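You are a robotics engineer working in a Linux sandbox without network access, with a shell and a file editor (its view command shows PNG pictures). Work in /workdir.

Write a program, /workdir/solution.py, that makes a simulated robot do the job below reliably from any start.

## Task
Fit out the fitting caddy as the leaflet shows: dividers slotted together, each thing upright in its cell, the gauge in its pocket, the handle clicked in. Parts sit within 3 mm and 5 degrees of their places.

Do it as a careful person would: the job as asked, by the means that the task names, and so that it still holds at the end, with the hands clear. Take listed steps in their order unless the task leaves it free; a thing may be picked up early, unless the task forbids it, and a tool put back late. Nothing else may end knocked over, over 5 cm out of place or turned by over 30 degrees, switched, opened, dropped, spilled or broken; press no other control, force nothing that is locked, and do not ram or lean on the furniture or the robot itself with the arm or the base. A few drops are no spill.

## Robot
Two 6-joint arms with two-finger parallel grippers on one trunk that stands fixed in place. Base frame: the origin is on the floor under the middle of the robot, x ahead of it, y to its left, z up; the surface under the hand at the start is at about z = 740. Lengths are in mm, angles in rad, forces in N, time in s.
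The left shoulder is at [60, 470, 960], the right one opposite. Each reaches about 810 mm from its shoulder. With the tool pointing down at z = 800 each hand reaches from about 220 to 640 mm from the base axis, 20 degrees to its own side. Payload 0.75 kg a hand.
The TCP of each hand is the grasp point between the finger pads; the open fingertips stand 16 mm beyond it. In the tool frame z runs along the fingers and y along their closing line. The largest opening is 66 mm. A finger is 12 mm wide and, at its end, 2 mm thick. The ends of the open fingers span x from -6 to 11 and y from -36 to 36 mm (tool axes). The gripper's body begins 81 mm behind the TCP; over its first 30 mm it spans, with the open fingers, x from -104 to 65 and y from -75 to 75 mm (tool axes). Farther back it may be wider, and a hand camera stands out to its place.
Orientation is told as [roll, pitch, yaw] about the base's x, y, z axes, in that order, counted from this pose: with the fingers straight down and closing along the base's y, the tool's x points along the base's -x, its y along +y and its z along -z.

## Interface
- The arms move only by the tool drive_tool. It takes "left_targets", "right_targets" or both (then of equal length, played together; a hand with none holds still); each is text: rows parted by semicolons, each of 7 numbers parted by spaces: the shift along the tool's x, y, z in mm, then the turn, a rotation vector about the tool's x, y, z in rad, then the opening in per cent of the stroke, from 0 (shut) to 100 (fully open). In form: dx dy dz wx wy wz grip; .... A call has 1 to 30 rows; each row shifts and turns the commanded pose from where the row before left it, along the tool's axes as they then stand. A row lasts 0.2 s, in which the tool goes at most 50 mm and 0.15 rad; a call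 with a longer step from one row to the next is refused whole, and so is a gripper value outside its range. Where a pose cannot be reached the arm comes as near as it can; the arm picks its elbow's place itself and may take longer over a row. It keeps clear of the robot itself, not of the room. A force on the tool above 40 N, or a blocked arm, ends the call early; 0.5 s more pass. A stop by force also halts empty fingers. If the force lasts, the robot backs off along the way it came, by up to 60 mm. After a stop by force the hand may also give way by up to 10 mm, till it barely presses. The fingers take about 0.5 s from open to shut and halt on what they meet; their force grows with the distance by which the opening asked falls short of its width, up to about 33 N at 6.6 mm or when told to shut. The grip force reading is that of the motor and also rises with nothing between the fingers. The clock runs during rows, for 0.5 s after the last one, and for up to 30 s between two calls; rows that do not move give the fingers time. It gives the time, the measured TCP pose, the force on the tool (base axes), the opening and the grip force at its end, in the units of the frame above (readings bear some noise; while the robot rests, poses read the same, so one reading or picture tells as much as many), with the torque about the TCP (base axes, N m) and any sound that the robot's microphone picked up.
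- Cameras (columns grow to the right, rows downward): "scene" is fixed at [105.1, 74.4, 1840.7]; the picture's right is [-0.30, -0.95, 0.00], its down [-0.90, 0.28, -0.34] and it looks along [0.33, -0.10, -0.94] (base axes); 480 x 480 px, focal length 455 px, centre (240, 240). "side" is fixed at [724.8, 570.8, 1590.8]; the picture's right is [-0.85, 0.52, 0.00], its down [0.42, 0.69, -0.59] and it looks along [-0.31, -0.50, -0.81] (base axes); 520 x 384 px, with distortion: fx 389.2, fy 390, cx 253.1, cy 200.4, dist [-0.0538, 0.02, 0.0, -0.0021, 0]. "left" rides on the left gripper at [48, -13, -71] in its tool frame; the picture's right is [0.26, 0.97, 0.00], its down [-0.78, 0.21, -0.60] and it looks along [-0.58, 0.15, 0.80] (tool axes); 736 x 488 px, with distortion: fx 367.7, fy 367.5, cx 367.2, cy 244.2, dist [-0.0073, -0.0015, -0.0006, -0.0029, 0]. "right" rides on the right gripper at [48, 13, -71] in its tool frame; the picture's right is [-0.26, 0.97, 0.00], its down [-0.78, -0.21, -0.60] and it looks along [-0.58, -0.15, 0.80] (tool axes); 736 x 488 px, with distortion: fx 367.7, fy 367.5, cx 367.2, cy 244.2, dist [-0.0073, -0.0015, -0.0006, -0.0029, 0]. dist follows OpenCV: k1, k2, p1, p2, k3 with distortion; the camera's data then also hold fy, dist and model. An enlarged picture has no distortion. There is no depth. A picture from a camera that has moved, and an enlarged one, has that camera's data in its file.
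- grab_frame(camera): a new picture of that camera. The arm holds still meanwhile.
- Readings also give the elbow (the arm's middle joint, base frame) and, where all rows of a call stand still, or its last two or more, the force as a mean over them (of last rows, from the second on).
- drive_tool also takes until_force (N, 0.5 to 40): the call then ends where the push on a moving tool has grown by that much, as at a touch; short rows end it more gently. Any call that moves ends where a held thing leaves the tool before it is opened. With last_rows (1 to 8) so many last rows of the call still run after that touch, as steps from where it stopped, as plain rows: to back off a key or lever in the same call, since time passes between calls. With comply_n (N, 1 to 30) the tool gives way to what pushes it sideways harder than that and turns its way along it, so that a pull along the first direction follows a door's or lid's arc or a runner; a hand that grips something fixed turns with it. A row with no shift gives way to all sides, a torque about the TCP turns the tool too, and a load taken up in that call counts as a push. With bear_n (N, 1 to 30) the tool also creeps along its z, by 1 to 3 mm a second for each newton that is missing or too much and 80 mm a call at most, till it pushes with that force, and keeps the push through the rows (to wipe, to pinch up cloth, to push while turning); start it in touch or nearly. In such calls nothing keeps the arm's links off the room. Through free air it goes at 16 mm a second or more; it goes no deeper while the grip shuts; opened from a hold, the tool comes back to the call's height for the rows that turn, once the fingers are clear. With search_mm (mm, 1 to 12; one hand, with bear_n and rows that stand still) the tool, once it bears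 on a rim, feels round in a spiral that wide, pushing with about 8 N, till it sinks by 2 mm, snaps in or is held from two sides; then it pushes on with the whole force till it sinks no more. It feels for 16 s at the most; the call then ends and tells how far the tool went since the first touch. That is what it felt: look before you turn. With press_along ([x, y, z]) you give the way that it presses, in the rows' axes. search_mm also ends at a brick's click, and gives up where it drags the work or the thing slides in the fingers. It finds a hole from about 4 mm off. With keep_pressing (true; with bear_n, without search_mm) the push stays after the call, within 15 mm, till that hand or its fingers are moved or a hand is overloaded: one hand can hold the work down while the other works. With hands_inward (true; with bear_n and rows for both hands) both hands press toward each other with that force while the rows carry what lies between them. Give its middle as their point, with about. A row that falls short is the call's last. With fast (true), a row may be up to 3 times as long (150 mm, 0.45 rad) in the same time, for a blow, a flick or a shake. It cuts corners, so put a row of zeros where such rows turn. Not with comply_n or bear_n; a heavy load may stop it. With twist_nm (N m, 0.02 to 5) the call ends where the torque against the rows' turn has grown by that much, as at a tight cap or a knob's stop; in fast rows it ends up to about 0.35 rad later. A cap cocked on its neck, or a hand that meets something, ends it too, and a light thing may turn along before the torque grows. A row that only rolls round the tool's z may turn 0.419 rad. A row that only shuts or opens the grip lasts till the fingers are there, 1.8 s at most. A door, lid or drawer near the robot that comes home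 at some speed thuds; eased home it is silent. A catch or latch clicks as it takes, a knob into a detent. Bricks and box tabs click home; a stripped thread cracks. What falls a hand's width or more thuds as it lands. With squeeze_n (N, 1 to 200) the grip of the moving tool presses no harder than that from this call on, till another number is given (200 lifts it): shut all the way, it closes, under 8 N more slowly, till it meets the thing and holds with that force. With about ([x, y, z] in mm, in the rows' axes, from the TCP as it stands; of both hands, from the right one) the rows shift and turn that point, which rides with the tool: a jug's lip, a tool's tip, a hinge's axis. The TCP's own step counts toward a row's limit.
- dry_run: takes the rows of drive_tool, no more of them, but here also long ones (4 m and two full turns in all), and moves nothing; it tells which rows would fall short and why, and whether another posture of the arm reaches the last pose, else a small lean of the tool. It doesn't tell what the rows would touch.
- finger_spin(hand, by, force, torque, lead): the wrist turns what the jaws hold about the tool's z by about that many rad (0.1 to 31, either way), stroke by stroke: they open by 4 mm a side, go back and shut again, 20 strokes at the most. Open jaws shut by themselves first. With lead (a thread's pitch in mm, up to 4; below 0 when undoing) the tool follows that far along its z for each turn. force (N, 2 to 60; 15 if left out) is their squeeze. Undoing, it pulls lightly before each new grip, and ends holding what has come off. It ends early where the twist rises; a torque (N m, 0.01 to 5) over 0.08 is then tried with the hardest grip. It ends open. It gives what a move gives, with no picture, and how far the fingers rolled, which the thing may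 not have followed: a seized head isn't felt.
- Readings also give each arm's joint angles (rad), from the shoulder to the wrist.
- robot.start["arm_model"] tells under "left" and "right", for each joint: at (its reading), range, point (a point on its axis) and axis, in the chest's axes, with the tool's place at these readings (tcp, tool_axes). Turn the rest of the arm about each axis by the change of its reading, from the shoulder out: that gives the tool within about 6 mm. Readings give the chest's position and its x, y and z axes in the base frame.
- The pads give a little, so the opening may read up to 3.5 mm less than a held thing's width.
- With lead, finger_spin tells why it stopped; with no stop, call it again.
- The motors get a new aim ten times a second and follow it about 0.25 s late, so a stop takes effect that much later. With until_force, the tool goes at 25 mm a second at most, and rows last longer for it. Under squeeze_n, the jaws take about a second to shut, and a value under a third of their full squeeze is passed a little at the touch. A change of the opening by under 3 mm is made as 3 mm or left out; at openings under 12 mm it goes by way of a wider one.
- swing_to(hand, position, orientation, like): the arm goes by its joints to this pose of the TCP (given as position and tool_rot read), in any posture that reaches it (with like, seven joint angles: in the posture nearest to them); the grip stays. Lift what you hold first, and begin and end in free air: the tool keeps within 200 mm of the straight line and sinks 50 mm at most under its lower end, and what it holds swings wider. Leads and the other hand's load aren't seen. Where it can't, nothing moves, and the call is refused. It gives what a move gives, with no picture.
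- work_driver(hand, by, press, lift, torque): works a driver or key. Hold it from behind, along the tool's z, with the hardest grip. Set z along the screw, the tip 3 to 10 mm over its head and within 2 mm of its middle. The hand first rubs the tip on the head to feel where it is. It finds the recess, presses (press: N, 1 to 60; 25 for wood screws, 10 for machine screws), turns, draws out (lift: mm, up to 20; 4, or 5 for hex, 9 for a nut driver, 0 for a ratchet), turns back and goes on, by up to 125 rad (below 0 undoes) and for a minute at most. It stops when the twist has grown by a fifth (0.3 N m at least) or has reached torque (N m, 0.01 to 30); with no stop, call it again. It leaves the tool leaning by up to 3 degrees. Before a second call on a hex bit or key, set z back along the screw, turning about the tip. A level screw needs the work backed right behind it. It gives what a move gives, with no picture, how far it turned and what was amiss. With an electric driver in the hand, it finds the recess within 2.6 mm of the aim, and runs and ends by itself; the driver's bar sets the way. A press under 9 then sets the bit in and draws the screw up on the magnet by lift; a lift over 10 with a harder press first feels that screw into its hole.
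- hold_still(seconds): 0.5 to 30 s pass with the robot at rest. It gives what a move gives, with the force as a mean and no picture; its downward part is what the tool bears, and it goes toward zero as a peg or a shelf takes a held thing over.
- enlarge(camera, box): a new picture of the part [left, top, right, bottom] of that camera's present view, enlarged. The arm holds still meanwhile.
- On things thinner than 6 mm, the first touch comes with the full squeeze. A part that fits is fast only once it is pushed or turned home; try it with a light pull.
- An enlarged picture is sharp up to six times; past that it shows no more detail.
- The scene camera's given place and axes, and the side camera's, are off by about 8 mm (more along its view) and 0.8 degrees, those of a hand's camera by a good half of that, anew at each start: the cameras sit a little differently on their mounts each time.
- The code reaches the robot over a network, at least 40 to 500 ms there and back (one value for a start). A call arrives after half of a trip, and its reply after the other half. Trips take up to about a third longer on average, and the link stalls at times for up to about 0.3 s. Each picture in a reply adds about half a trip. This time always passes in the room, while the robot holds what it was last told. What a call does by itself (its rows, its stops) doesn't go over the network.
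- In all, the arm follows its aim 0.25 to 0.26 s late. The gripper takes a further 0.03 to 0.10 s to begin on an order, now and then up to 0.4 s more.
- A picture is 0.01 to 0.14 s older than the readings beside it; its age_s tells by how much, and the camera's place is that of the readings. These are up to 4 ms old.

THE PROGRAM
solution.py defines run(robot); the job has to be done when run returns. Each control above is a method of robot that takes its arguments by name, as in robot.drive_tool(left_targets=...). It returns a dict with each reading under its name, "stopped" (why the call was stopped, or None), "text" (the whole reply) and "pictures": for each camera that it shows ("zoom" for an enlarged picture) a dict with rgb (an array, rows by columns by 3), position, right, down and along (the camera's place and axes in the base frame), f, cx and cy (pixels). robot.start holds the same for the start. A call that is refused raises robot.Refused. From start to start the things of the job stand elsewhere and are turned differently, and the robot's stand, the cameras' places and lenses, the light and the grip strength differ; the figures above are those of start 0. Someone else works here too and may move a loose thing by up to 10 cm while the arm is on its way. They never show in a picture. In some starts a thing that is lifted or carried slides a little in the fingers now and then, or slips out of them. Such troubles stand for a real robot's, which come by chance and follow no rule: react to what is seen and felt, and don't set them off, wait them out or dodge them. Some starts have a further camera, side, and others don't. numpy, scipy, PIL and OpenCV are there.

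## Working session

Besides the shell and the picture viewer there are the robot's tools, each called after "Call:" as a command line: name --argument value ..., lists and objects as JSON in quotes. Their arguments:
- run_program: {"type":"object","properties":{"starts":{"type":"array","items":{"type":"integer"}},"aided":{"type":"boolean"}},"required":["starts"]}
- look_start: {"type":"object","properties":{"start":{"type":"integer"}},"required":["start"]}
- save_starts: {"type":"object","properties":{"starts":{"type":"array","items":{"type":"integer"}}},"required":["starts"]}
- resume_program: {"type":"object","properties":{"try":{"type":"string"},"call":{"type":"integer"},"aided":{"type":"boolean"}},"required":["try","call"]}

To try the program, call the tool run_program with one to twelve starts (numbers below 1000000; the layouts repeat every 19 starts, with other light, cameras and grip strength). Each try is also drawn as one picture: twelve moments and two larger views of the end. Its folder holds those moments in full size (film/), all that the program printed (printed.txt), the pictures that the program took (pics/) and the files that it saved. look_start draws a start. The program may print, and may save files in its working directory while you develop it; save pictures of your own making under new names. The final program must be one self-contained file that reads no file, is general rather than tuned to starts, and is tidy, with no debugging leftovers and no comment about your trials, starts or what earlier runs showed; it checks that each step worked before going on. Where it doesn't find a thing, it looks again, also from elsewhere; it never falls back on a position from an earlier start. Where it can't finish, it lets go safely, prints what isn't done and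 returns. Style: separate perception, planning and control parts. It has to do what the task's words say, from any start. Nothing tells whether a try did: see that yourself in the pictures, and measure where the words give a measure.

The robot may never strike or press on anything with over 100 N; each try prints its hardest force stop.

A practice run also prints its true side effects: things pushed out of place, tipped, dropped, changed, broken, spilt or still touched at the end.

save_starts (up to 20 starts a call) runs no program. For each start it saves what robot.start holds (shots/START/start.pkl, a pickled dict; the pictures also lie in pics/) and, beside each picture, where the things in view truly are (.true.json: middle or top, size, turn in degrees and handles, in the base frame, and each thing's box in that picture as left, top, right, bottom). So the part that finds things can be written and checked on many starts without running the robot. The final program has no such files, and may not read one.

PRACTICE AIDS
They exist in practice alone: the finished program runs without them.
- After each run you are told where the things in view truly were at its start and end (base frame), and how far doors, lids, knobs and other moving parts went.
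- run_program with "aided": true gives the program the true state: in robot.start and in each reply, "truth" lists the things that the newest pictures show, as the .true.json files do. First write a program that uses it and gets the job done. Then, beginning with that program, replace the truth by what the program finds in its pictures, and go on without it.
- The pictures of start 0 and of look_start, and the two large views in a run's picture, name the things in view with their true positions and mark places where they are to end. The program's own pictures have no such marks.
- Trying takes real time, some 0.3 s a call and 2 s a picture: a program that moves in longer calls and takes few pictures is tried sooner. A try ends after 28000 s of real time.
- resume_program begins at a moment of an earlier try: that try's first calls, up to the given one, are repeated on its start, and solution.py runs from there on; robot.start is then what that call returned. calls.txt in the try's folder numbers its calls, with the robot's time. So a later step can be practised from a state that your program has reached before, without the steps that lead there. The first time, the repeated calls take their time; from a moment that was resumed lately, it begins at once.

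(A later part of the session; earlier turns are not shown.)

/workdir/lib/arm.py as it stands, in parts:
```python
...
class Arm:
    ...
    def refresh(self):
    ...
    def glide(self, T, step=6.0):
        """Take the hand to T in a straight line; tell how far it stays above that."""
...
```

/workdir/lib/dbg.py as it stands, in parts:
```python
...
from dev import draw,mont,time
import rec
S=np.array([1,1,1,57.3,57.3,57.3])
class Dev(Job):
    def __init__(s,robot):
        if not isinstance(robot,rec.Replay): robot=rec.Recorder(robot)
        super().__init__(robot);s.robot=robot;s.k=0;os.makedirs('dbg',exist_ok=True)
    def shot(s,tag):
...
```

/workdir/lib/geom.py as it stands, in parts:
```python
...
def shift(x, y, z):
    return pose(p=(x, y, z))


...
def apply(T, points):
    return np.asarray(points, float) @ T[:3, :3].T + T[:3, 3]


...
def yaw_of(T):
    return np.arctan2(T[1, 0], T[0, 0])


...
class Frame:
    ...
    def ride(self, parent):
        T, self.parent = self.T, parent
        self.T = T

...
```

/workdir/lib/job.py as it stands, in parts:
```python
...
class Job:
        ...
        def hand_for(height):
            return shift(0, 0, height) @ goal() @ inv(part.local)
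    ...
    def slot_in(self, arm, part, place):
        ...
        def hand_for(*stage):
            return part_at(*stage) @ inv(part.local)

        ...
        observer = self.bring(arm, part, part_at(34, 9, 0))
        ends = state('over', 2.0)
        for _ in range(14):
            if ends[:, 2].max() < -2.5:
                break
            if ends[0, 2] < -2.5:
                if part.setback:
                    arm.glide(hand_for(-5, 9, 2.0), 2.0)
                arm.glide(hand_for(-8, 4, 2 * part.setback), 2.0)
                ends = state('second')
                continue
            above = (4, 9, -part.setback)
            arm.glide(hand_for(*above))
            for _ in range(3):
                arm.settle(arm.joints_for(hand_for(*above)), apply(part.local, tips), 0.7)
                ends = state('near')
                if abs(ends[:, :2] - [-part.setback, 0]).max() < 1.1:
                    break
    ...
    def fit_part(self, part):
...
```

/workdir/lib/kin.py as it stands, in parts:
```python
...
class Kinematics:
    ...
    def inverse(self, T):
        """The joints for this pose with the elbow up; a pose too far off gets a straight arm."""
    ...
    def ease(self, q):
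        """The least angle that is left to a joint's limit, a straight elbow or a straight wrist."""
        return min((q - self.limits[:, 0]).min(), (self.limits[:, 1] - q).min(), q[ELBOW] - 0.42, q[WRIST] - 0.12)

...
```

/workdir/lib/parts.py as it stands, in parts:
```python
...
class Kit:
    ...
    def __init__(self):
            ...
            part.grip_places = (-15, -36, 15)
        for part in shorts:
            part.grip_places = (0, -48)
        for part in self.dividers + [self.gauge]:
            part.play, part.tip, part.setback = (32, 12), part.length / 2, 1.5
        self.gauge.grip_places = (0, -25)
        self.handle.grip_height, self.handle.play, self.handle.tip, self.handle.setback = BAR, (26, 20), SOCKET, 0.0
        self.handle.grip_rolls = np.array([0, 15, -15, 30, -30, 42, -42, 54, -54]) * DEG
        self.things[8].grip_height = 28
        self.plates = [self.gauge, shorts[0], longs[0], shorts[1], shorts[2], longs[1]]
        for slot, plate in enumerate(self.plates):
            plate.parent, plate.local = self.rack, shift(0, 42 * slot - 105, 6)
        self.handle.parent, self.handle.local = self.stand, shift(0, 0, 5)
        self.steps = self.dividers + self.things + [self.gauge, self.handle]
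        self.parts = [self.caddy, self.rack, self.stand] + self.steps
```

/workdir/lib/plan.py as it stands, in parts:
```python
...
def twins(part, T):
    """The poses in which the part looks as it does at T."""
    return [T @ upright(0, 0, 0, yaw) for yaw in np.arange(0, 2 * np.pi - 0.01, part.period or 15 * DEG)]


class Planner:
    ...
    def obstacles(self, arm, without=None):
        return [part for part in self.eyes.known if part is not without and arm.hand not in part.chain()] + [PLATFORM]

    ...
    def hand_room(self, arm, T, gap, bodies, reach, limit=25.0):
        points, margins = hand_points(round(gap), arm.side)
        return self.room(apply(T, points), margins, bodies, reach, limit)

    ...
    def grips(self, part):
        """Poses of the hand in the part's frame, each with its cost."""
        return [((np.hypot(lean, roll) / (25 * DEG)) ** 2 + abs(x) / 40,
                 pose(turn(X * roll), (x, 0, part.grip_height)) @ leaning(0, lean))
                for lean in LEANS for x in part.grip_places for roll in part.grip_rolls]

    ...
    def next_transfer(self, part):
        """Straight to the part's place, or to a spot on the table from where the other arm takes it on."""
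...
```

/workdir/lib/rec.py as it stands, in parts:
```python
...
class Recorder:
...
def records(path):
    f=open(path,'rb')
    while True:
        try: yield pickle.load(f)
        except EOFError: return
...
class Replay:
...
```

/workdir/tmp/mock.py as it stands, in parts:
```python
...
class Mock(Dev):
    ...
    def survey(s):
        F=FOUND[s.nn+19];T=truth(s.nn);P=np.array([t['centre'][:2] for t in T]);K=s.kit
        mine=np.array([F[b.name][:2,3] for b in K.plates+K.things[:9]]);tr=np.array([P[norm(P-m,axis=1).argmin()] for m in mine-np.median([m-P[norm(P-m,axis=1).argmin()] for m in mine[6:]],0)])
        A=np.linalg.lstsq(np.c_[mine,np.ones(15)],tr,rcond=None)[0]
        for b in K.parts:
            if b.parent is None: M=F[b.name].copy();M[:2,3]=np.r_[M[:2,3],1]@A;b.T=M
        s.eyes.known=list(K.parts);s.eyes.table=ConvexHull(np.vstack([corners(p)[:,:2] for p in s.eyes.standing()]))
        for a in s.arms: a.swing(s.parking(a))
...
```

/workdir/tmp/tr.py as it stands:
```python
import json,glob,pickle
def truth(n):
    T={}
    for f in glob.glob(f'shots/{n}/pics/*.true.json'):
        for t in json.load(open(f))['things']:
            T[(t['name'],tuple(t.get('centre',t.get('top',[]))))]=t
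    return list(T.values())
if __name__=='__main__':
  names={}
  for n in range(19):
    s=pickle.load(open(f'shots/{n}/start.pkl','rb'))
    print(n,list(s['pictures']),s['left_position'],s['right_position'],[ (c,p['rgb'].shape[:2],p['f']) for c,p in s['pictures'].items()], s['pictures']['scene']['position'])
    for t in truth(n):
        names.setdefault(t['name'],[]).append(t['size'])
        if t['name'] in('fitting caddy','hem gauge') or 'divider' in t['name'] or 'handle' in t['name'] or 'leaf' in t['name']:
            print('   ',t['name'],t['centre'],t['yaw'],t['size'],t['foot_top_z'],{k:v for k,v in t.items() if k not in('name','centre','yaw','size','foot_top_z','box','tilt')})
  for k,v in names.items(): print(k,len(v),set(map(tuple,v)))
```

View /workdir/start0/pics/000_scene.png

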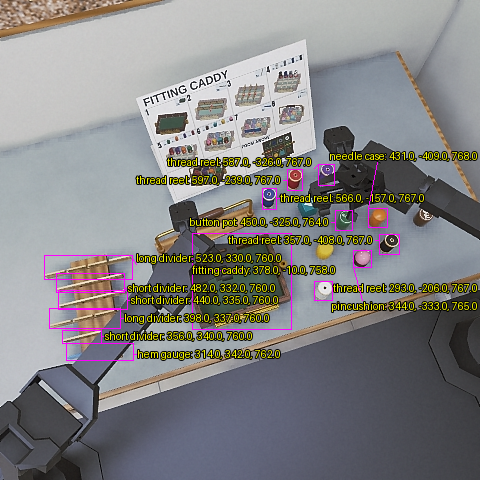

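```bash
cd /workdir; sed -i 's/self.things\[8\].grip_height = 28/self.things[8].grip_height = 34/' lib/parts.py
cat > tmp/t_pl.py <<'E'
import sys;sys.path[:0]=['/workdir/lib','/workdir/tmp']
from mock import *
for n in eval(sys.argv[1]):
    J=Mock(n);J.out=[];J.survey();K=J.kit;P=J.planner
    print(n,'caddy',K.caddy.p[:2].round(),round(yaw_of(K.caddy.T)/DEG),'stand',K.stand.p[:2].round(),round(yaw_of(K.stand.T)/DEG),'rack',K.rack.p[:2].round(),round(yaw_of(K.rack.T)/DEG))
    for p in K.dividers:
        a=J.arms[0];bodies=P.obstacles(a,p);w,_=P.next_transfer(p)
        print('  ',p.name,p.p[:2].round(),'reach',round(norm((p.p-a.kinematics.shoulder)[:2])),round(norm((apply(K.caddy.T,p.place[:3,3])-a.kinematics.shoulder)[:2])),round(w.cost,1))
        if w.arm is None:
            for c,g in P.grips(p):
                o=[]
                for T,pl in((p.T,32),(K.caddy.T@p.place,12)):
                    for t in twins(p,T):
                        H=t@g;q=a.kinematics.inverse(H)
                        o.append('e%.2f/%.2f r%.1f'%(a.kinematics.ease(q),a.kinematics.ease(a.kinematics.inverse(shift(0,0,50)@H)),P.hand_room(a,H,4+pl,bodies,H[0,3],12)))
                print('      ',round(np.degrees(np.arccos(-g[2,2]))*np.sign(g[0,2]+1e-6)),apply(g,PADS)[0].round(),o)
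        p.ride(K.caddy);p.local=p.place
E
OMP_NUM_THREADS=1 python tmp/t_pl.py "[1,15]"
```

```text
1 caddy [406.  46.] -92 stand [610.  51.] 90 rack [576. 301.] -87
   long divider 1 [555. 300.] reach 523 531 1.1
   long divider 2 [681. 308.] reach 642 565 inf
       0 -15.0 ['e-0.22/-0.22 r5.5', 'e-0.22/-0.22 r5.5', 'e0.27/0.35 r12.0', 'e0.20/0.27 r12.0']
       0 -36.0 ['e-0.22/-0.22 r5.5', 'e-0.22/-0.22 r5.5', 'e0.33/0.41 r12.0', 'e0.11/0.16 r12.0']
       0 15.0 ['e-0.22/-0.22 r5.5', 'e-0.22/-0.22 r5.5', 'e0.17/0.24 r12.0', 'e0.30/0.37 r12.0']
       12 -15.0 ['e-0.22/-0.22 r4.5', 'e-0.22/-0.22 r4.5', 'e0.38/0.46 r12.0', 'e-0.22/-0.22 r12.0']
       12 -36.0 ['e-0.22/-0.22 r4.5', 'e-0.22/-0.22 r4.5', 'e0.43/0.51 r12.0', 'e-0.22/-0.22 r12.0']
       12 15.0 ['e-0.22/-0.22 r4.5', 'e-0.22/-0.22 r4.5', 'e0.31/0.39 r12.0', 'e0.14/0.20 r12.0']
       -12 -15.0 ['e-0.22/-0.22 r4.7', 'e-0.22/-0.22 r4.7', 'e0.10/0.16 r12.0', 'e0.32/0.40 r12.0']
       -12 -36.0 ['e-0.22/-0.22 r4.7', 'e-0.22/-0.22 r4.7', 'e0.19/0.26 r12.0', 'e0.26/0.34 r12.0']
       -12 15.0 ['e-0.22/-0.22 r4.7', 'e-0.22/-0.22 r4.7', 'e-0.22/-0.22 r12.0', 'e0.39/0.48 r12.0']
       21 -15.0 ['e-0.22/-0.22 r4.1', 'e-0.22/-0.22 r4.1', 'e0.43/0.52 r11.7', 'e-0.22/-0.22 r11.7']
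       21 -36.0 ['e-0.22/-0.22 r4.1', 'e-0.22/-0.22 r4.1', 'e0.47/0.56 r11.7', 'e-0.22/-0.22 r11.7']
       21 15.0 ['e-0.22/-0.22 r4.1', 'e-0.22/-0.22 r4.1', 'e0.37/0.45 r11.7', 'e-0.22/-0.22 r11.7']
       -21 -15.0 ['e-0.22/-0.22 r4.3', 'e-0.22/-0.22 r4.3', 'e-0.22/-0.22 r11.9', 'e0.38/0.47 r11.9']
       -21 -36.0 ['e-0.22/-0.22 r4.3', 'e-0.22/-0.22 r4.3', 'e0.02/0.09 r11.9', 'e0.33/0.42 r11.9']
       -21 15.0 ['e-0.22/-0.22 r4.3', 'e-0.22/-0.22 r4.3', 'e-0.22/-0.22 r11.9', 'e0.44/0.53 r11.9']
       28 -15.0 ['e-0.22/-0.22 r3.8', 'e-0.22/-0.22 r3.8', 'e0.45/0.55 r11.4', 'e-0.22/-0.22 r11.4']
       28 -36.0 ['e-0.22/-0.22 r3.8', 'e-0.22/-0.22 r3.8', 'e0.48/0.58 r11.4', 'e-0.22/-0.22 r11.4']
       28 15.0 ['e-0.22/-0.22 r3.8', 'e-0.22/-0.22 r3.8', 'e0.40/0.49 r11.4', 'e-0.22/-0.22 r11.4']
       35 -15.0 ['e-0.22/-0.22 r3.7', 'e-0.22/-0.22 r0.7', 'e0.46/0.56 r11.3', 'e-0.22/-0.22 r11.3']
       35 -36.0 ['e-0.22/-0.22 r3.7', 'e-0.22/-0.22 r0.7', 'e0.49/0.59 r11.3', 'e-0.22/-0.22 r11.3']
       35 15.0 ['e-0.22/-0.22 r3.7', 'e-0.22/-0.22 r0.7', 'e0.41/0.51 r11.3', 'e-0.22/-0.22 r11.3']
       41 -15.0 ['e-0.22/-0.22 r3.7', 'e-0.22/-0.22 r-3.4', 'e0.45/0.56 r11.3', 'e-0.22/-0.22 r11.3']
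       41 -36.0 ['e-0.22/-0.22 r3.7', 'e-0.22/-0.22 r-3.7', 'e0.48/0.59 r11.3', 'e-0.22/-0.22 r11.3']
       41 15.0 ['e-0.22/-0.22 r3.7', 'e-0.22/-0.22 r-3.4', 'e0.41/0.52 r11.3', 'e-0.22/-0.22 r11.3']
   short divider 1 [513. 298.] reach 485 509 0.7
   short divider 2 [597. 303.] reach 563 547 1.0
   short divider 3 [639. 305.] reach 602 588 3.7
15 caddy [458. 102.] -96 stand [622. 129.] 91 rack [606. 446.] -99
   long divider 1 [585. 449.] reach 526 521 1.2
   long divider 2 [710. 430.] reach 651 563 inf
       0 -15.0 ['e-0.22/-0.22 r5.5', 'e-0.22/-0.22 r5.5', 'e0.28/0.35 r12.0', 'e0.22/0.29 r12.0']
       0 -36.0 ['e-0.22/-0.22 r5.5', 'e-0.22/-0.22 r5.5', 'e0.32/0.40 r12.0', 'e0.15/0.21 r12.0']
       0 15.0 ['e-0.22/-0.22 r5.5', 'e-0.22/-0.22 r5.5', 'e0.19/0.26 r12.0', 'e0.29/0.37 r12.0']
       12 -15.0 ['e-0.22/-0.22 r4.5', 'e-0.22/-0.22 r4.5', 'e0.36/0.44 r12.0', 'e0.04/0.07 r12.0']
       12 -36.0 ['e-0.22/-0.22 r4.5', 'e-0.22/-0.22 r4.5', 'e0.39/0.48 r12.0', 'e-0.22/-0.22 r12.0']
       12 15.0 ['e-0.22/-0.22 r4.5', 'e-0.22/-0.22 r4.5', 'e0.30/0.38 r12.0', 'e0.17/0.24 r12.0']
       -12 -15.0 ['e-0.22/-0.22 r4.7', 'e-0.22/-0.22 r4.7', 'e0.14/0.21 r12.0', 'e0.31/0.39 r12.0']
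       -12 -36.0 ['e-0.22/-0.22 r4.7', 'e-0.22/-0.22 r4.7', 'e0.21/0.28 r12.0', 'e0.26/0.34 r12.0']
       -12 15.0 ['e-0.22/-0.22 r4.7', 'e-0.22/-0.22 r4.7', 'e-0.01/-0.06 r12.0', 'e0.37/0.45 r12.0']
       21 -15.0 ['e-0.22/-0.22 r4.1', 'e-0.22/-0.22 r4.1', 'e0.39/0.48 r11.7', 'e-0.22/-0.22 r11.7']
       21 -36.0 ['e-0.22/-0.22 r4.1', 'e-0.22/-0.22 r4.1', 'e0.42/0.51 r11.7', 'e-0.22/-0.22 r11.7']
       21 15.0 ['e-0.22/-0.22 r4.1', 'e-0.22/-0.22 r4.1', 'e0.34/0.43 r11.7', 'e0.02/0.06 r11.7']
       -21 -15.0 ['e-0.22/-0.22 r4.3', 'e-0.22/-0.22 r4.3', 'e-0.04/-0.05 r11.9', 'e0.35/0.44 r11.9']
       -21 -36.0 ['e-0.22/-0.22 r4.3', 'e-0.22/-0.22 r4.3', 'e0.09/0.16 r11.9', 'e0.31/0.40 r11.9']
       -21 15.0 ['e-0.22/-0.22 r4.3', 'e-0.22/-0.22 r4.3', 'e-0.22/-0.22 r11.9', 'e0.40/0.48 r11.9']
       28 -15.0 ['e-0.22/-0.22 r0.8', 'e-0.22/-0.22 r3.8', 'e0.40/0.50 r11.4', 'e-0.22/-0.22 r11.4']
       28 -36.0 ['e-0.22/-0.22 r0.8', 'e-0.22/-0.22 r3.8', 'e0.43/0.52 r11.4', 'e-0.22/-0.22 r11.4']
       28 15.0 ['e-0.22/-0.22 r0.8', 'e-0.22/-0.22 r3.8', 'e0.36/0.45 r11.4', 'e-0.22/-0.22 r11.4']
       35 -15.0 ['e-0.22/-0.22 r-4.3', 'e-0.22/-0.22 r3.7', 'e0.40/0.50 r11.3', 'e-0.22/-0.22 r11.3']
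       35 -36.0 ['e-0.22/-0.22 r-4.3', 'e-0.22/-0.22 r3.7', 'e0.42/0.52 r11.3', 'e-0.22/-0.22 r11.3']
       35 15.0 ['e-0.22/-0.22 r-4.3', 'e-0.22/-0.22 r3.7', 'e0.37/0.46 r11.3', 'e-0.22/-0.22 r11.3']
       41 -15.0 ['e-0.22/-0.22 r-8.8', 'e-0.22/-0.22 r3.7', 'e0.39/0.49 r11.3', 'e-0.22/-0.22 r11.3']
       41 -36.0 ['e-0.22/-0.22 r-8.8', 'e-0.22/-0.22 r3.7', 'e0.41/0.51 r11.3', 'e-0.22/-0.22 r11.3']
       41 15.0 ['e-0.22/-0.22 r-8.8', 'e-0.22/-0.22 r3.7', 'e0.36/0.46 r11.3', 'e-0.22/-0.22 r11.3']
   short divider 1 [544. 455.] reach 484 512 0.8
   short divider 2 [627. 443.] reach 567 542 1.2
   short divider 3 [668. 436.] reach 609 575 inf
       0 0.0 ['e-0.22/-0.22 r5.5', 'e-0.22/-0.22 r5.5', 'e0.18/0.24 r10.3', 'e0.20/0.27 r10.3']
       0 -48.0 ['e-0.22/-0.22 r5.5', 'e-0.22/-0.22 r5.5', 'e0.33/0.41 r7.7', 'e-0.22/-0.22 r7.7']
       12 0.0 ['e-0.22/-0.22 r4.5', 'e-0.22/-0.22 r4.5', 'e0.31/0.39 r8.9', 'e-0.15/-0.22 r8.9']
       12 -48.0 ['e-0.22/-0.22 r5.2', 'e-0.22/-0.22 r5.2', 'e0.43/0.51 r11.0', 'e-0.22/-0.22 r11.0']
       -12 0.0 ['e-0.22/-0.22 r4.7', 'e-0.22/-0.22 r4.7', 'e-0.22/-0.22 r6.8', 'e0.33/0.41 r6.8']
       -12 -48.0 ['e-0.22/-0.22 r4.7', 'e-0.22/-0.22 r4.7', 'e0.19/0.26 r5.0', 'e0.18/0.25 r5.0']
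       21 0.0 ['e-0.22/-0.22 r4.1', 'e-0.22/-0.22 r4.1', 'e0.38/0.46 r6.4', 'e-0.22/-0.22 r6.4']
       21 -48.0 ['e-0.22/-0.22 r5.2', 'e-0.22/-0.22 r5.2', 'e0.47/0.56 r8.1', 'e-0.22/-0.22 r8.1']
       -21 0.0 ['e-0.22/-0.22 r4.3', 'e-0.22/-0.22 r4.3', 'e-0.22/-0.22 r4.7', 'e0.38/0.47 r4.7']
       -21 -48.0 ['e-0.22/-0.22 r4.3', 'e-0.22/-0.22 r4.3', 'e0.01/0.06 r3.3', 'e0.27/0.35 r3.3']
       28 0.0 ['e-0.22/-0.22 r0.8', 'e-0.22/-0.22 r3.8', 'e0.40/0.50 r4.4', 'e-0.22/-0.22 r4.4']
       28 -48.0 ['e-0.22/-0.22 r0.8', 'e-0.22/-0.22 r4.4', 'e0.49/0.59 r6.1', 'e-0.22/-0.22 r6.1']
       35 0.0 ['e-0.22/-0.22 r-4.3', 'e-0.22/-0.22 r3.7', 'e0.42/0.52 r2.8', 'e-0.22/-0.22 r2.8']
       35 -48.0 ['e-0.22/-0.22 r-4.3', 'e-0.22/-0.22 r3.7', 'e0.49/0.59 r4.3', 'e-0.22/-0.22 r4.3']
       41 0.0 ['e-0.22/-0.22 r-8.8', 'e-0.22/-0.22 r3.7', 'e0.42/0.52 r0.7', 'e-0.22/-0.22 r0.7']
       41 -48.0 ['e-0.22/-0.22 r-8.8', 'e-0.22/-0.22 r3.7', 'e0.49/0.58 r2.0', 'e-0.22/-0.22 r-4.9']
```

```bash
cd /workdir
cat > solution.py <<'E'
import sys;sys.path.insert(0,'/workdir/lib')
from dbg import *
import traceback
def run(robot):
    J=Dev(robot);J.survey()
    try:
        for p in J.kit.steps: J.fit_part(p)
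    except Exception: traceback.print_exc(file=sys.stdout)
    print('\n'*1200)
E
OMP_NUM_THREADS=1 python tmp/mock.py "[0,3]"
```

```text
0 l0/1 l12/2 l0/1 l12/2 l21/4 r28/2 r12/1 r12/0 r0/0 r21/1 r12/0 r0/0 r0/1 r12/2 r0/1 r0/1 r0/1 l0/3 l26/1 rows 2067 ease 0.18 13s
3 l0/1 l0/1 l0/1 l0/1 l12/2 r>0/3 l0/0 r>21/4 l0/0 r41/4 l28/2 r>12/4 l0/0 r41/4 r28/2 r21/2 r>0/5 l0/1 r28/3 r21/2 r12/1 l0/3 l32/2 rows 2530 ease 0.06 22s
```

Call:
run_program --starts '[0]'

```text
start 0: the program ran to its end; ended at 184 s after 143 calls; force stops 0; side effects: caddy long is still touched; picture: runs/018_start0/film.png
truly, at the start (base frame, mm): fitting caddy middle [378.0, -10.0, 758.0], turned -90.0 degrees; long divider middle [398.0, 337.0, 760.0], turned -93.0 degrees; long divider middle [523.0, 330.0, 760.0], turned -93.0 degrees; short divider middle [356.0, 340.0, 760.0], turned -93.0 degrees; short divider middle [440.0, 335.0, 760.0], turned -93.0 degrees; short divider middle [482.0, 332.0, 760.0], turned -93.0 degrees; hem gauge middle [314.0, 342.0, 762.0], turned -93.0 degrees; thread reel middle [357.0, -408.0, 767.0], turned -155.0 degrees; thread reel middle [566.0, -157.0, 767.0], turned -180.0 degrees; thread reel middle [590.0, -393.0, 767.0], turned -130.0 degrees; thread reel middle [293.0, -206.0, 767.0], turned -24.0 degrees; thread reel middle [597.0, -239.0, 767.0], turned -169.0 degrees; thread reel middle [587.0, -326.0, 767.0], turned -128.0 degrees; needle case middle [431.0, -409.0, 768.0], turned -86.0 degrees; button pot middle [450.0, -325.0, 764.0], turned -141.0 degrees; pincushion middle [344.0, -333.0, 765.0], turned 90.0 degrees
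truly, at the end (base frame, mm): fitting caddy middle [378.0, -9.0, 758.0], turned -90.0 degrees; long divider middle [357.0, -10.0, 760.0], turned -90.0 degrees; long divider middle [408.0, -8.0, 785.0], turned -90.0 degrees; short divider middle [353.0, 340.0, 760.0], turned -93.0 degrees; short divider middle [436.0, 336.0, 760.0], turned -93.0 degrees; short divider middle [478.0, 333.0, 760.0], turned -93.0 degrees; hem gauge middle [311.0, 342.0, 762.0], turned -93.0 degrees; thread reel middle [357.0, -408.0, 767.0], turned -155.0 degrees; thread reel middle [566.0, -157.0, 767.0], turned -180.0 degrees; thread reel middle [590.0, -393.0, 767.0], turned -130.0 degrees; thread reel middle [293.0, -206.0, 767.0], turned -24.0 degrees; thread reel middle [597.0, -239.0, 767.0], turned -169.0 degrees; thread reel middle [587.0, -326.0, 767.0], turned -128.0 degrees; needle case middle [431.0, -409.0, 768.0], turned -86.0 degrees; button pot middle [450.0, -325.0, 764.0], turned -141.0 degrees; pincushion middle [344.0, -333.0, 765.0], turned 90.0 degrees
 -0.3 -6.5  1.  -0.5 -1.2]
  #27 c127 second 0.65 sup 0.72/0.66 all 0.60/0.64 gap 3.2 sl [-0.3 -0.1 -1.6 -0.2 -0.2  0.1] [-0.9 -0.6 24.8  0.  -1.4 -0.1]
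       [ 0.8 -0.4 -7.1  0.9 -0.9 -2.1]
  #28 c131 second 0.66 sup 0.72/0.68 all 0.60/0.64 gap 3.2 sl [-0.3 -0.1 -1.6 -0.3 -0.3  0.1] [-0.9 -0.7 25.3  0.2 -1.4 -0.2]
       [ 0.9 -0.4 -6.6  1.  -1.1 -1.6]
  #29 c135 second 0.67 sup 0.71/0.69 all 0.60/0.65 gap 3.2 sl [-0.3 -0.1 -1.5 -0.3 -0.4  0.1] [-0.9 -0.3 26.2  0.  -1.8  0. ]
       [ 0.8 -0.4 -6.5  0.9 -0.3  0.1]
  #30 c139 second 0.66 sup 0.72/0.67 all 0.61/0.64 gap 3.2 sl [-0.3 -0.1 -1.6 -0.3 -0.5  0.1] [-0.9 -0.7 25.1  0.3 -1.3 -0.2]
       [ 0.9 -0.4 -6.6  0.9 -1.  -1.9]
  #31 c143 second 0.65 sup 0.71/0.68 all 0.61/0.64 gap 3.2 sl [-0.3 -0.1 -1.5 -0.2 -0.4  0.1] [-0.9 -0.6 25.2  0.1 -1.4 -0.2]
       [ 0.9 -0.3 -6.8  0.9 -0.9 -1.6]
Traceback (most recent call last):
  File "solution.py", line 7, in run
    for p in J.kit.steps: J.fit_part(p)
                          ~~~~~~~~~~^^^
  File "/workdir/lib/job.py", line 201, in fit_part
    return self.slot_in(way.arm, part, place)
           ~~~~~~~~~~~~^^^^^^^^^^^^^^^^^^^^^^
  File "/workdir/lib/job.py", line 179, in slot_in
    raise Trouble(f'the {part.name} does not go in')
arm.Trouble: the long divider 2 does not go in
```

```bash
cd /workdir; grep -v '^$' runs/018_start0/printed.txt | cut -c1-190 | head -70
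```

```text
long divider 1 left direct cost 1.1 lean 0 x -15 cpu 13 t 4
  #1 c17 above 0.59 sup 0.44 all 0.58 [ -2.6   1.2 -46.3  -0.4   0.    1.5]
  #2 c22 around 0.65 sup 0.58 all 0.60 [-0.3 -1.1  0.2  0.7 -0.2 -0.2]
  #3 c28 over 0.63 sup 0.70/0.67 all 0.63/0.65 gap 2.9 sl [ 0.2 -0.1  1.4 -0.3  1.7 -0.1] [ 2.2 -3.3 62.9  0.5 -0.9  0.1]
       [-2.2 -3.5 31.8 -2.1 -3.1 35.1]
  #4 c36 near 0.69 sup 0.76/0.69 all 0.56/0.65 gap 2.9 sl [ 0.3 -0.1  1.2 -0.2  1.8 -0.1] [ 0.7 -0.  39.5 -0.2 -2.3 -0.3]
       [-0.8  0.5  5.9 -0.7 -0.6 14.2]
  #5 c39 first 0.65 sup 0.76/0.71 all 0.51/0.65 gap 2.9 sl [ 0.2 -0.1  1.4 -0.2  1.6  0. ] [ 0.3 -0.2 28.2 -0.2 -2.4 -0. ]
       [-0.4 -0.1 -5.6 -0.2 -0.2  3.3]
  #6 c43 second 0.65 sup 0.76/0.71 all 0.50/0.65 gap 2.9 sl [ 0.2 -0.1  1.3 -0.3  1.6  0.2] [-0.9 -0.7 24.8  0.2 -1.4 -0.3]
       [ 0.8 -0.1 -7.3  0.9 -1.4 -1.9]
  #7 c47 second 0.64 sup 0.75/0.72 all 0.49/0.64 gap 2.9 sl [ 0.2 -0.1  1.3 -0.3  1.5  0.1] [-0.8 -0.1 25.  -0.  -1.6 -0.3]
       [ 0.8  0.4 -7.3  0.9 -0.6 -1.5]
  #8 c51 second 0.65 sup 0.76/0.72 all 0.50/0.65 gap 2.9 sl [ 0.2 -0.1  1.3 -0.3  1.5  0.1] [-0.8  0.  24.6  0.2 -1.4 -0.2]
       [ 0.8  0.4 -7.3  0.9 -0.3 -2.2]
  #9 c55 second 0.65 sup 0.76/0.72 all 0.49/0.65 gap 2.9 sl [ 0.2 -0.1  1.3 -0.3  1.5  0.1] [-0.9 -0.3 24.8  0.  -1.2 -0.1]
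       [ 0.9 -0.1 -6.8  0.9 -0.5 -2.4]
  #10 c59 second 0.65 sup 0.76/0.71 all 0.50/0.65 gap 2.9 sl [ 0.3 -0.1  1.2 -0.3  1.5  0.1] [-0.8  0.  24.5  0.1 -1.5 -0.1]
       [ 0.8  0.1 -7.6  0.9 -0.1 -2.3]
  #11 c63 second 0.65 sup 0.76/0.72 all 0.50/0.65 gap 2.9 sl [ 0.2 -0.1  1.2 -0.3  1.5  0.1] [-0.9 -0.2 24.3 -0.1 -1.  -0.2]
       [ 0.9  0.2 -7.   0.9 -0.7 -3.1]
  #12 c67 down 0.50 sup 0.71/0.67 all 0.49/0.64 gap 2.9 sl [ 0.3 -0.1  1.  -0.3  1.5  0. ] [ 0.4 -0.   0.  -0.  -0.   0. ]
       [ -0.4  -0.1 -29.5  -0.4   0.  -29.3]
  #13 c71 left 0.58 sup 0.56/0.68 all 0.59/0.63 [ 0.6  0.3 -0.2 -0.3 -0.1 -0. ]
long divider 2 left direct cost 1.6 lean 12 x -15 cpu 22 t 101
  #14 c73 above 0.70 sup 0.56 all 0.59 [-11.4   4.7 -44.4   2.7   0.   -0.3]
  #15 c77 around 0.52 sup 0.54 all 0.61 [ 0.5 -0.4  0.2  0.1  0.1 -0.1]
  #16 c82 over 0.62 sup 0.71/0.54 all 0.63/0.62 gap 3.2 sl [-0.4  0.  -1.5 -0.3 -0.2 -0.1] [ 1.6  0.2 66.6  0.2 -2.2  0. ]
       [-1.6  0.2 33.1 -1.5  0.2 41.3]
  #17 c88 near 0.61 sup 0.71/0.53 all 0.63/0.63 gap 3.2 sl [-0.4 -0.  -1.3 -0.1 -0.1 -0.1] [ 1.4  0.1 36.8 -0.1 -2.4 -0. ]
       [-1.5  0.1  3.  -1.3  0.  11.8]
  #18 c91 first 0.67 sup 0.71/0.68 all 0.61/0.65 gap 3.2 sl [-0.4 -0.  -1.4 -0.1  0.1 -0.1] [ 0.9 -0.2 29.1 -0.1 -2.2 -0. ]
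       [-1.  -0.2 -4.3 -0.8 -0.2  3.7]
  #19 c95 second 0.66 sup 0.72/0.68 all 0.60/0.65 gap 3.2 sl [-0.3 -0.  -1.6 -0.2  0.1  0.1] [-0.9 -1.  26.   0.1 -1.6 -0.4]
       [ 0.8 -0.4 -6.3  0.9 -1.7 -0.5]
  #20 c99 second 0.66 sup 0.71/0.67 all 0.60/0.64 gap 3.2 sl [-0.3 -0.1 -1.6 -0.2  0.1  0.1] [-0.9 -0.6 24.9  0.1 -1.5 -0.1]
       [ 0.8 -0.4 -7.3  0.9 -0.9 -1.7]
  #21 c103 second 0.66 sup 0.71/0.67 all 0.60/0.64 gap 3.2 sl [-0.3 -0.1 -1.6 -0.3 -0.   0.2] [-0.9 -0.3 25.1  0.4 -1.4  0.1]
       [ 0.9 -0.4 -6.9  1.  -0.2 -1.8]
  #22 c107 second 0.66 sup 0.72/0.68 all 0.60/0.64 gap 3.2 sl [-0.3 -0.1 -1.6 -0.3 -0.1  0.1] [-0.9 -0.8 25.7  0.2 -1.6 -0.3]
       [ 0.8 -0.3 -6.7  0.9 -1.3 -0.7]
  #23 c111 second 0.66 sup 0.71/0.69 all 0.60/0.65 gap 3.2 sl [-0.3 -0.1 -1.6 -0.2 -0.1  0.1] [-0.9 -0.3 25.5 -0.1 -1.7  0.1]
       [ 0.9 -0.4 -7.   1.  -0.2 -0.8]
  #24 c115 second 0.65 sup 0.72/0.65 all 0.60/0.64 gap 3.2 sl [-0.3 -0.1 -1.6 -0.2 -0.1  0.1] [-0.9 -0.6 24.5  0.1 -1.4 -0.1]
       [ 0.9 -0.4 -7.4  1.  -0.8 -2.4]
  #25 c119 second 0.65 sup 0.72/0.65 all 0.60/0.64 gap 3.2 sl [-0.3 -0.1 -1.6 -0.3 -0.1  0. ] [-0.9 -0.6 24.5  0.2 -1.4 -0.1]
       [ 0.9 -0.4 -7.5  0.9 -0.9 -2.3]
  #26 c123 second 0.66 sup 0.71/0.69 all 0.60/0.65 gap 3.2 sl [-0.3 -0.1 -1.6 -0.3 -0.2  0.1] [-0.9 -0.4 25.5  0.2 -1.4 -0. ]
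       [ 0.9 -0.3 -6.5  1.  -0.5 -1.2]
  #27 c127 second 0.65 sup 0.72/0.66 all 0.60/0.64 gap 3.2 sl [-0.3 -0.1 -1.6 -0.2 -0.2  0.1] [-0.9 -0.6 24.8  0.  -1.4 -0.1]
       [ 0.8 -0.4 -7.1  0.9 -0.9 -2.1]
  #28 c131 second 0.66 sup 0.72/0.68 all 0.60/0.64 gap 3.2 sl [-0.3 -0.1 -1.6 -0.3 -0.3  0.1] [-0.9 -0.7 25.3  0.2 -1.4 -0.2]
       [ 0.9 -0.4 -6.6  1.  -1.1 -1.6]
  #29 c135 second 0.67 sup 0.71/0.69 all 0.60/0.65 gap 3.2 sl [-0.3 -0.1 -1.5 -0.3 -0.4  0.1] [-0.9 -0.3 26.2  0.  -1.8  0. ]
       [ 0.8 -0.4 -6.5  0.9 -0.3  0.1]
  #30 c139 second 0.66 sup 0.72/0.67 all 0.61/0.64 gap 3.2 sl [-0.3 -0.1 -1.6 -0.3 -0.5  0.1] [-0.9 -0.7 25.1  0.3 -1.3 -0.2]
       [ 0.9 -0.4 -6.6  0.9 -1.  -1.9]
  #31 c143 second 0.65 sup 0.71/0.68 all 0.61/0.64 gap 3.2 sl [-0.3 -0.1 -1.5 -0.2 -0.4  0.1] [-0.9 -0.6 25.2  0.1 -1.4 -0.2]
       [ 0.9 -0.3 -6.8  0.9 -0.9 -1.6]
Traceback (most recent call last):
  File "solution.py", line 7, in run
    for p in J.kit.steps: J.fit_part(p)
                          ~~~~~~~~~~^^^
  File "/workdir/lib/job.py", line 201, in fit_part
    return self.slot_in(way.arm, part, place)
           ~~~~~~~~~~~~^^^^^^^^^^^^^^^^^^^^^^
  File "/workdir/lib/job.py", line 179, in slot_in
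    raise Trouble(f'the {part.name} does not go in')
arm.Trouble: the long divider 2 does not go in
```

```bash
cd /workdir; python - <<'E'
import re
s=open('lib/job.py').read()
s=s.replace("""                arm.glide(hand_for(-8, 4, 2 * part.setback), 2.0)
""","""                arm.glide(hand_for(-10, 2, 2 * part.setback), 2.0)
""")
open('lib/job.py','w').write(s)
s=open('lib/dbg.py').read()
s+='''    def save(s):
        st=dict(parts={b.name:(b.T,b.parent.name if b.parent else None) for b in s.kit.parts},known=[b.name for b in s.eyes.known],overhead=s.eyes.overhead.T,table=s.eyes.table,
            arms=[(a.camera.local,a.error.samples,a.friction.scale,a.aim,a.aim_known,a.opening,a.squeeze,a.held.name if a.held else None) for a in s.arms],
            reading={k:v for k,v in s.link.reading.items() if k!='pictures'},start=s.start_path,n=s.robot.n,extra={k:getattr(s,k) for k in getattr(s,'KEEP',())})
        pickle.dump(st,open('state_%d.pkl'%s.robot.n,'wb'));print('  saved at call',s.robot.n)
def resumed(robot,path,cls=None):
    st=pickle.load(open('/workdir/runs/'+path,'rb'))
    J=(cls or Dev)(rec.Replay(st['start']));J.start_path=st['start'];J.robot=J.link.robot=rec.Recorder(robot);J.robot.n=st['n'];J.link.reading=st['reading']
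    by={b.name:b for b in J.kit.parts+[a.hand for a in J.arms]}
    for a,(cam,samples,a.friction.scale,a.aim,a.aim_known,a.opening,a.squeeze,held) in zip(J.arms,st['arms']):
        a.camera.local=cam;a.error.samples=samples[:-1];a.error.add(*samples[-1][:3]);a.held=by.get(held);a.refresh()
    for b in J.kit.parts: b.parent=None;b.T=st['parts'][b.name][0]
    for b in J.kit.parts: b.ride(by.get(st['parts'][b.name][1]))
    J.eyes.known=[by[n] for n in st['known']];J.eyes.overhead.T=st['overhead'];J.eyes.table=st['table']
    for k,v in st['extra'].items(): setattr(J,k,v)
    return J
'''
s=s.replace("s.k=0;os.makedirs","s.k=0;s.start_path=os.path.abspath('rec.pkl');os.makedirs").replace("import rec\n","import rec,pickle\n")
open('lib/dbg.py','w').write(s)
E
cat > solution.py <<'E'
import sys;sys.path.insert(0,'/workdir/lib')
from dbg import *
import traceback
def run(robot):
    J=Dev(robot);J.survey()
    try:
        for p in J.kit.steps: J.fit_part(p);J.save()
    except Exception: traceback.print_exc(file=sys.stdout)
    print('\n'*1200)
E
```

```text
(no output)
```

Call:
run_program --starts '[0]'

```text
start 0: the program ran to its end; ended at 47 s after 27 calls; force stops 0; side effects: caddy long is still touched; picture: runs/019_start0/film.png
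truly, at the start (base frame, mm): fitting caddy middle [378.0, -10.0, 758.0], turned -90.0 degrees; long divider middle [398.0, 337.0, 760.0], turned -93.0 degrees; long divider middle [523.0, 330.0, 760.0], turned -93.0 degrees; short divider middle [356.0, 340.0, 760.0], turned -93.0 degrees; short divider middle [440.0, 335.0, 760.0], turned -93.0 degrees; short divider middle [482.0, 332.0, 760.0], turned -93.0 degrees; hem gauge middle [314.0, 342.0, 762.0], turned -93.0 degrees; thread reel middle [357.0, -408.0, 767.0], turned -155.0 degrees; thread reel middle [566.0, -157.0, 767.0], turned -180.0 degrees; thread reel middle [590.0, -393.0, 767.0], turned -130.0 degrees; thread reel middle [293.0, -206.0, 767.0], turned -24.0 degrees; thread reel middle [597.0, -239.0, 767.0], turned -169.0 degrees; thread reel middle [587.0, -326.0, 767.0], turned -128.0 degrees; needle case middle [431.0, -409.0, 768.0], turned -86.0 degrees; button pot middle [450.0, -325.0, 764.0], turned -141.0 degrees; pincushion middle [344.0, -333.0, 765.0], turned 90.0 degrees
truly, at the end (base frame, mm): fitting caddy middle [402.0, -211.0, 758.0], turned -77.0 degrees; long divider middle [357.0, -4.0, 811.0], turned -91.0 degrees; long divider middle [523.0, 330.0, 760.0], turned -93.0 degrees; short divider middle [356.0, 340.0, 760.0], turned -93.0 degrees; short divider middle [440.0, 335.0, 760.0], turned -93.0 degrees; short divider middle [482.0, 332.0, 760.0], turned -93.0 degrees; hem gauge middle [314.0, 342.0, 762.0], turned -93.0 degrees; thread reel middle [357.0, -408.0, 767.0], turned -155.0 degrees; thread reel middle [566.0, -157.0, 767.0], turned -180.0 degrees; thread reel middle [590.0, -393.0, 767.0], turned -130.0 degrees; thread reel middle [288.0, -219.0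, 767.0], turned -46.0 degrees; thread reel middle [597.0, -239.0, 767.0], turned -169.0 degrees; thread reel middle [587.0, -326.0, 767.0], turned -128.0 degrees; needle case middle [431.0, -409.0, 768.0], turned -86.0 degrees; button pot middle [462.0, -337.0, 764.0], turned -126.0 degrees; pincushion middle [348.0, -359.0, 765.0], turned 89.0 degrees
long divider 1 left direct cost 1.1 lean 0 x -15 cpu 16 t 4
  #1 c17 above 0.74 sup 0.68 all 0.64 [ -3.5   5.  -46.9   1.9   0.    1.3]
  #2 c21 around 0.59 sup 0.59 all 0.59 [ 0.2 -0.8  0.  -0.6 -0.3 -0.1]
  #3 c27 over 0.27 sup 0.12/0.00 all 0.03/0.00 gap 2.9 sl [-0.6  0.  -0.6 -0.   0.3  0. ] [-5.4  2.  65.2 -0.5 -1.6 -0.2]
Traceback (most recent call last):
  File "solution.py", line 7, in run
    for p in J.kit.steps: J.fit_part(p);J.save()
                          ~~~~~~~~~~^^^
  File "/workdir/lib/job.py", line 201, in fit_part
    return self.slot_in(way.arm, part, place)
           ~~~~~~~~~~~~^^^^^^^^^^^^^^^^^^^^^^
  File "/workdir/lib/job.py", line 159, in slot_in
    ends = state('over', 2.0)
  File "/workdir/lib/job.py", line 153, in state
    self.see(tag, arm, part, observer, loose)
    ~~~~~~~~^^^^^^^^^^^^^^^^^^^^^^^^^^^^^^^^^
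  File "/workdir/lib/job.py", line 62, in see
    raise Trouble(f'the {part.name} is not where it was')
arm.Trouble: the long divider 1 is not where it was
```

View /workdir/runs/019_start0/film.png

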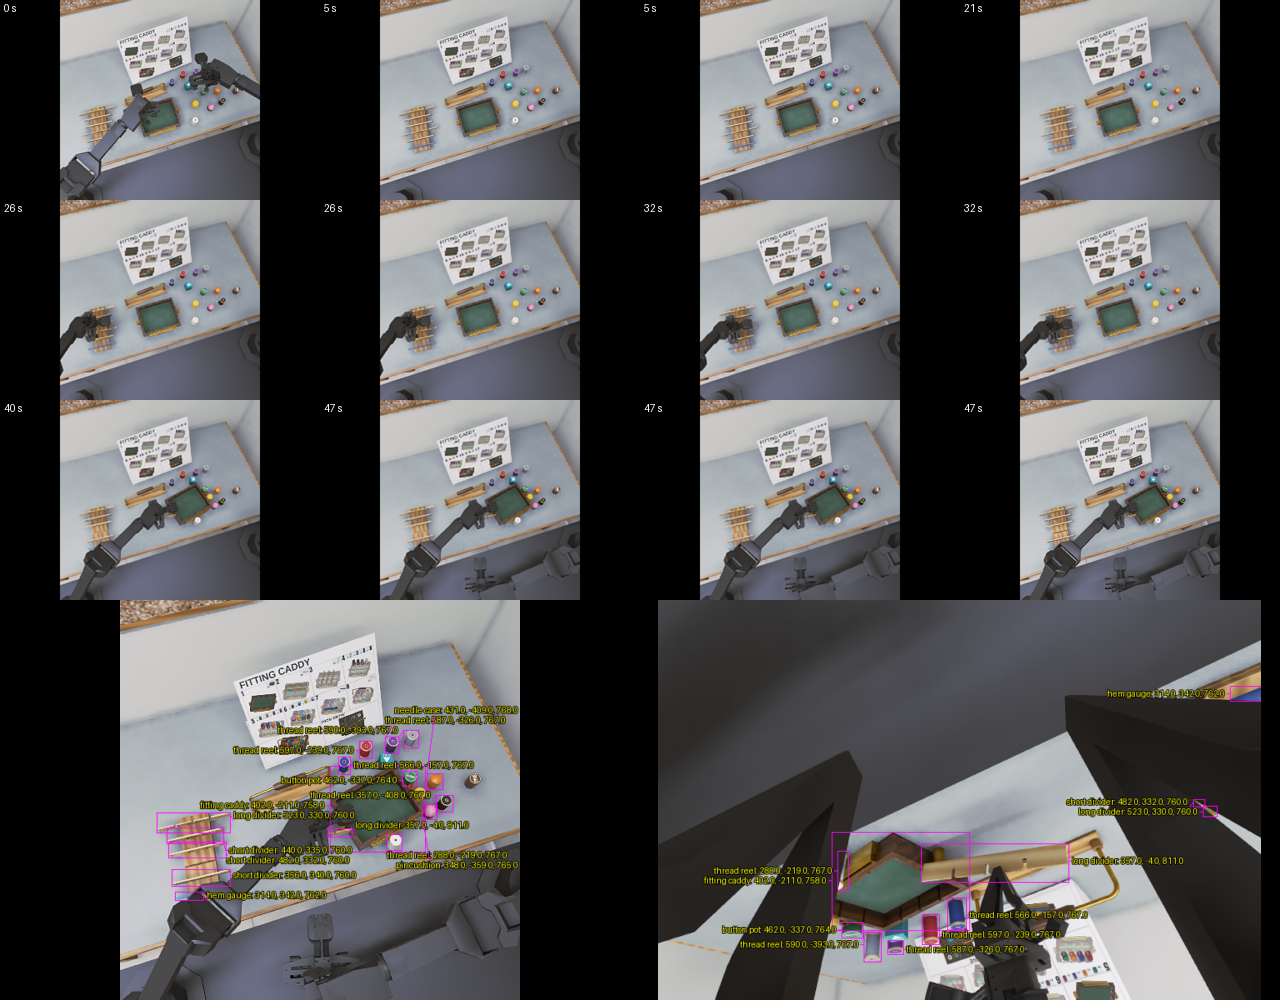

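```bash
cd /workdir; cut -c1-200 runs/019_start0/calls.txt | tail -16; python - <<'E'
import sys;sys.path.insert(0,'lib')
import rec,numpy as np
for d in ('018','019'):
  for i,(n,k,r) in enumerate(rec.records(f'runs/{d}_start0/rec.pkl')):
    if 15<i<29 and 'left_position' in r: print(d,i,n,list(k)[:1],r['t'],r['left_position'],r['left_tool_rot'],r['right_position'],r['right_tool_rot'],r['stopped'],len(k.get('left_targets',k.get('right_targets','')).split(';')))
E
```

```text
12 6.4 s enlarge
13 6.6 s enlarge
14 20.8 s grab_frame
15 21.3 s grab_frame
16 26.3 s drive_tool
17 26.4 s grab_frame
18 28.6 s drive_tool
19 30.3 s drive_tool
20 31.7 s drive_tool
21 31.9 s grab_frame
22 33.6 s drive_tool
23 36.4 s drive_tool
24 40.3 s drive_tool
25 46.7 s drive_tool
26 46.9 s grab_frame
27 47.1 s enlarge
018 16 drive_tool ['left_targets'] 23.4 [399.2, 346.2, 821.3] [-0.009, -0.023, -1.6] [174.0, -473.3, 1129.5] [0.0, 0.0, 0.496] None 18
018 18 drive_tool ['left_targets'] 25.6 [396.5, 348.5, 799.3] [-0.019, -0.023, -1.566] [174.0, -473.3, 1129.5] [0.0, 0.0, 0.496] None 5
018 19 drive_tool ['left_targets'] 27.2 [395.9, 349.0, 786.0] [-0.02, -0.021, -1.566] [173.9, -473.3, 1129.4] [0.0, 0.0, 0.496] None 5
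018 20 drive_tool ['left_targets'] 28.7 [395.4, 349.6, 774.3] [-0.023, -0.019, -1.574] [173.9, -473.3, 1129.4] [0.0, 0.0, 0.496] None 4
018 21 drive_tool ['left_targets'] 31.9 [397.5, 348.9, 774.8] [-0.016, -0.021, -1.574] [173.8, -473.2, 1129.4] [0.0, 0.0, 0.496] None 13
018 23 drive_tool ['left_targets'] 33.7 [397.7, 349.0, 774.9] [-0.016, -0.021, -1.574] [173.7, -473.3, 1129.3] [0.0, 0.0, 0.496] None 3
018 24 drive_tool ['left_targets'] 36.6 [397.5, 348.4, 821.7] [-0.016, -0.021, -1.573] [173.6, -473.3, 1129.3] [0.0, 0.0, 0.496] None 11
018 25 drive_tool ['left_targets'] 40.5 [352.6, 0.8, 842.1] [-0.026, -0.061, -1.529] [173.6, -473.3, 1129.3] [0.0, 0.0, 0.494] None 16
018 26 drive_tool ['right_targets'] 46.8 [352.6, -0.0, 841.7] [-0.026, -0.063, -1.529] [70.8, 77.9, 965.5] [0.03, -0.206, -0.211] None 28
019 16 drive_tool ['left_targets'] 26.3 [401.5, 345.2, 822.0] [-0.004, -0.023, -1.604] [173.9, -473.1, 1128.8] [-0.002, -0.002, 0.497] None 18
019 18 drive_tool ['left_targets'] 28.6 [398.5, 348.8, 800.1] [0.026, -0.024, -1.58] [173.8, -473.1, 1128.7] [-0.002, -0.002, 0.496] None 5
019 19 drive_tool ['left_targets'] 30.3 [397.7, 349.1, 786.5] [0.025, -0.023, -1.58] [173.8, -473.1, 1128.7] [-0.002, -0.002, 0.496] None 5
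019 20 drive_tool ['left_targets'] 31.7 [397.8, 349.6, 775.0] [0.025, -0.023, -1.578] [173.7, -473.1, 1128.7] [-0.002, -0.002, 0.496] None 4
019 22 drive_tool ['left_targets'] 33.6 [397.8, 350.0, 774.4] [0.025, -0.023, -1.578] [173.7, -473.1, 1128.7] [-0.002, -0.002, 0.496] None 3
019 23 drive_tool ['left_targets'] 36.4 [398.0, 348.7, 819.9] [0.024, -0.029, -1.586] [173.6, -473.1, 1128.7] [-0.002, -0.002, 0.496] None 11
019 24 drive_tool ['left_targets'] 40.3 [356.1, 6.4, 839.5] [-0.03, -0.049, -1.534] [173.6, -473.2, 1128.7] [-0.002, -0.002, 0.496] None 16
019 25 drive_tool ['right_targets'] 46.7 [356.7, 5.9, 839.5] [-0.03, -0.05, -1.534] [70.0, 77.8, 963.6] [0.025, -0.209, -0.206] None 28
```

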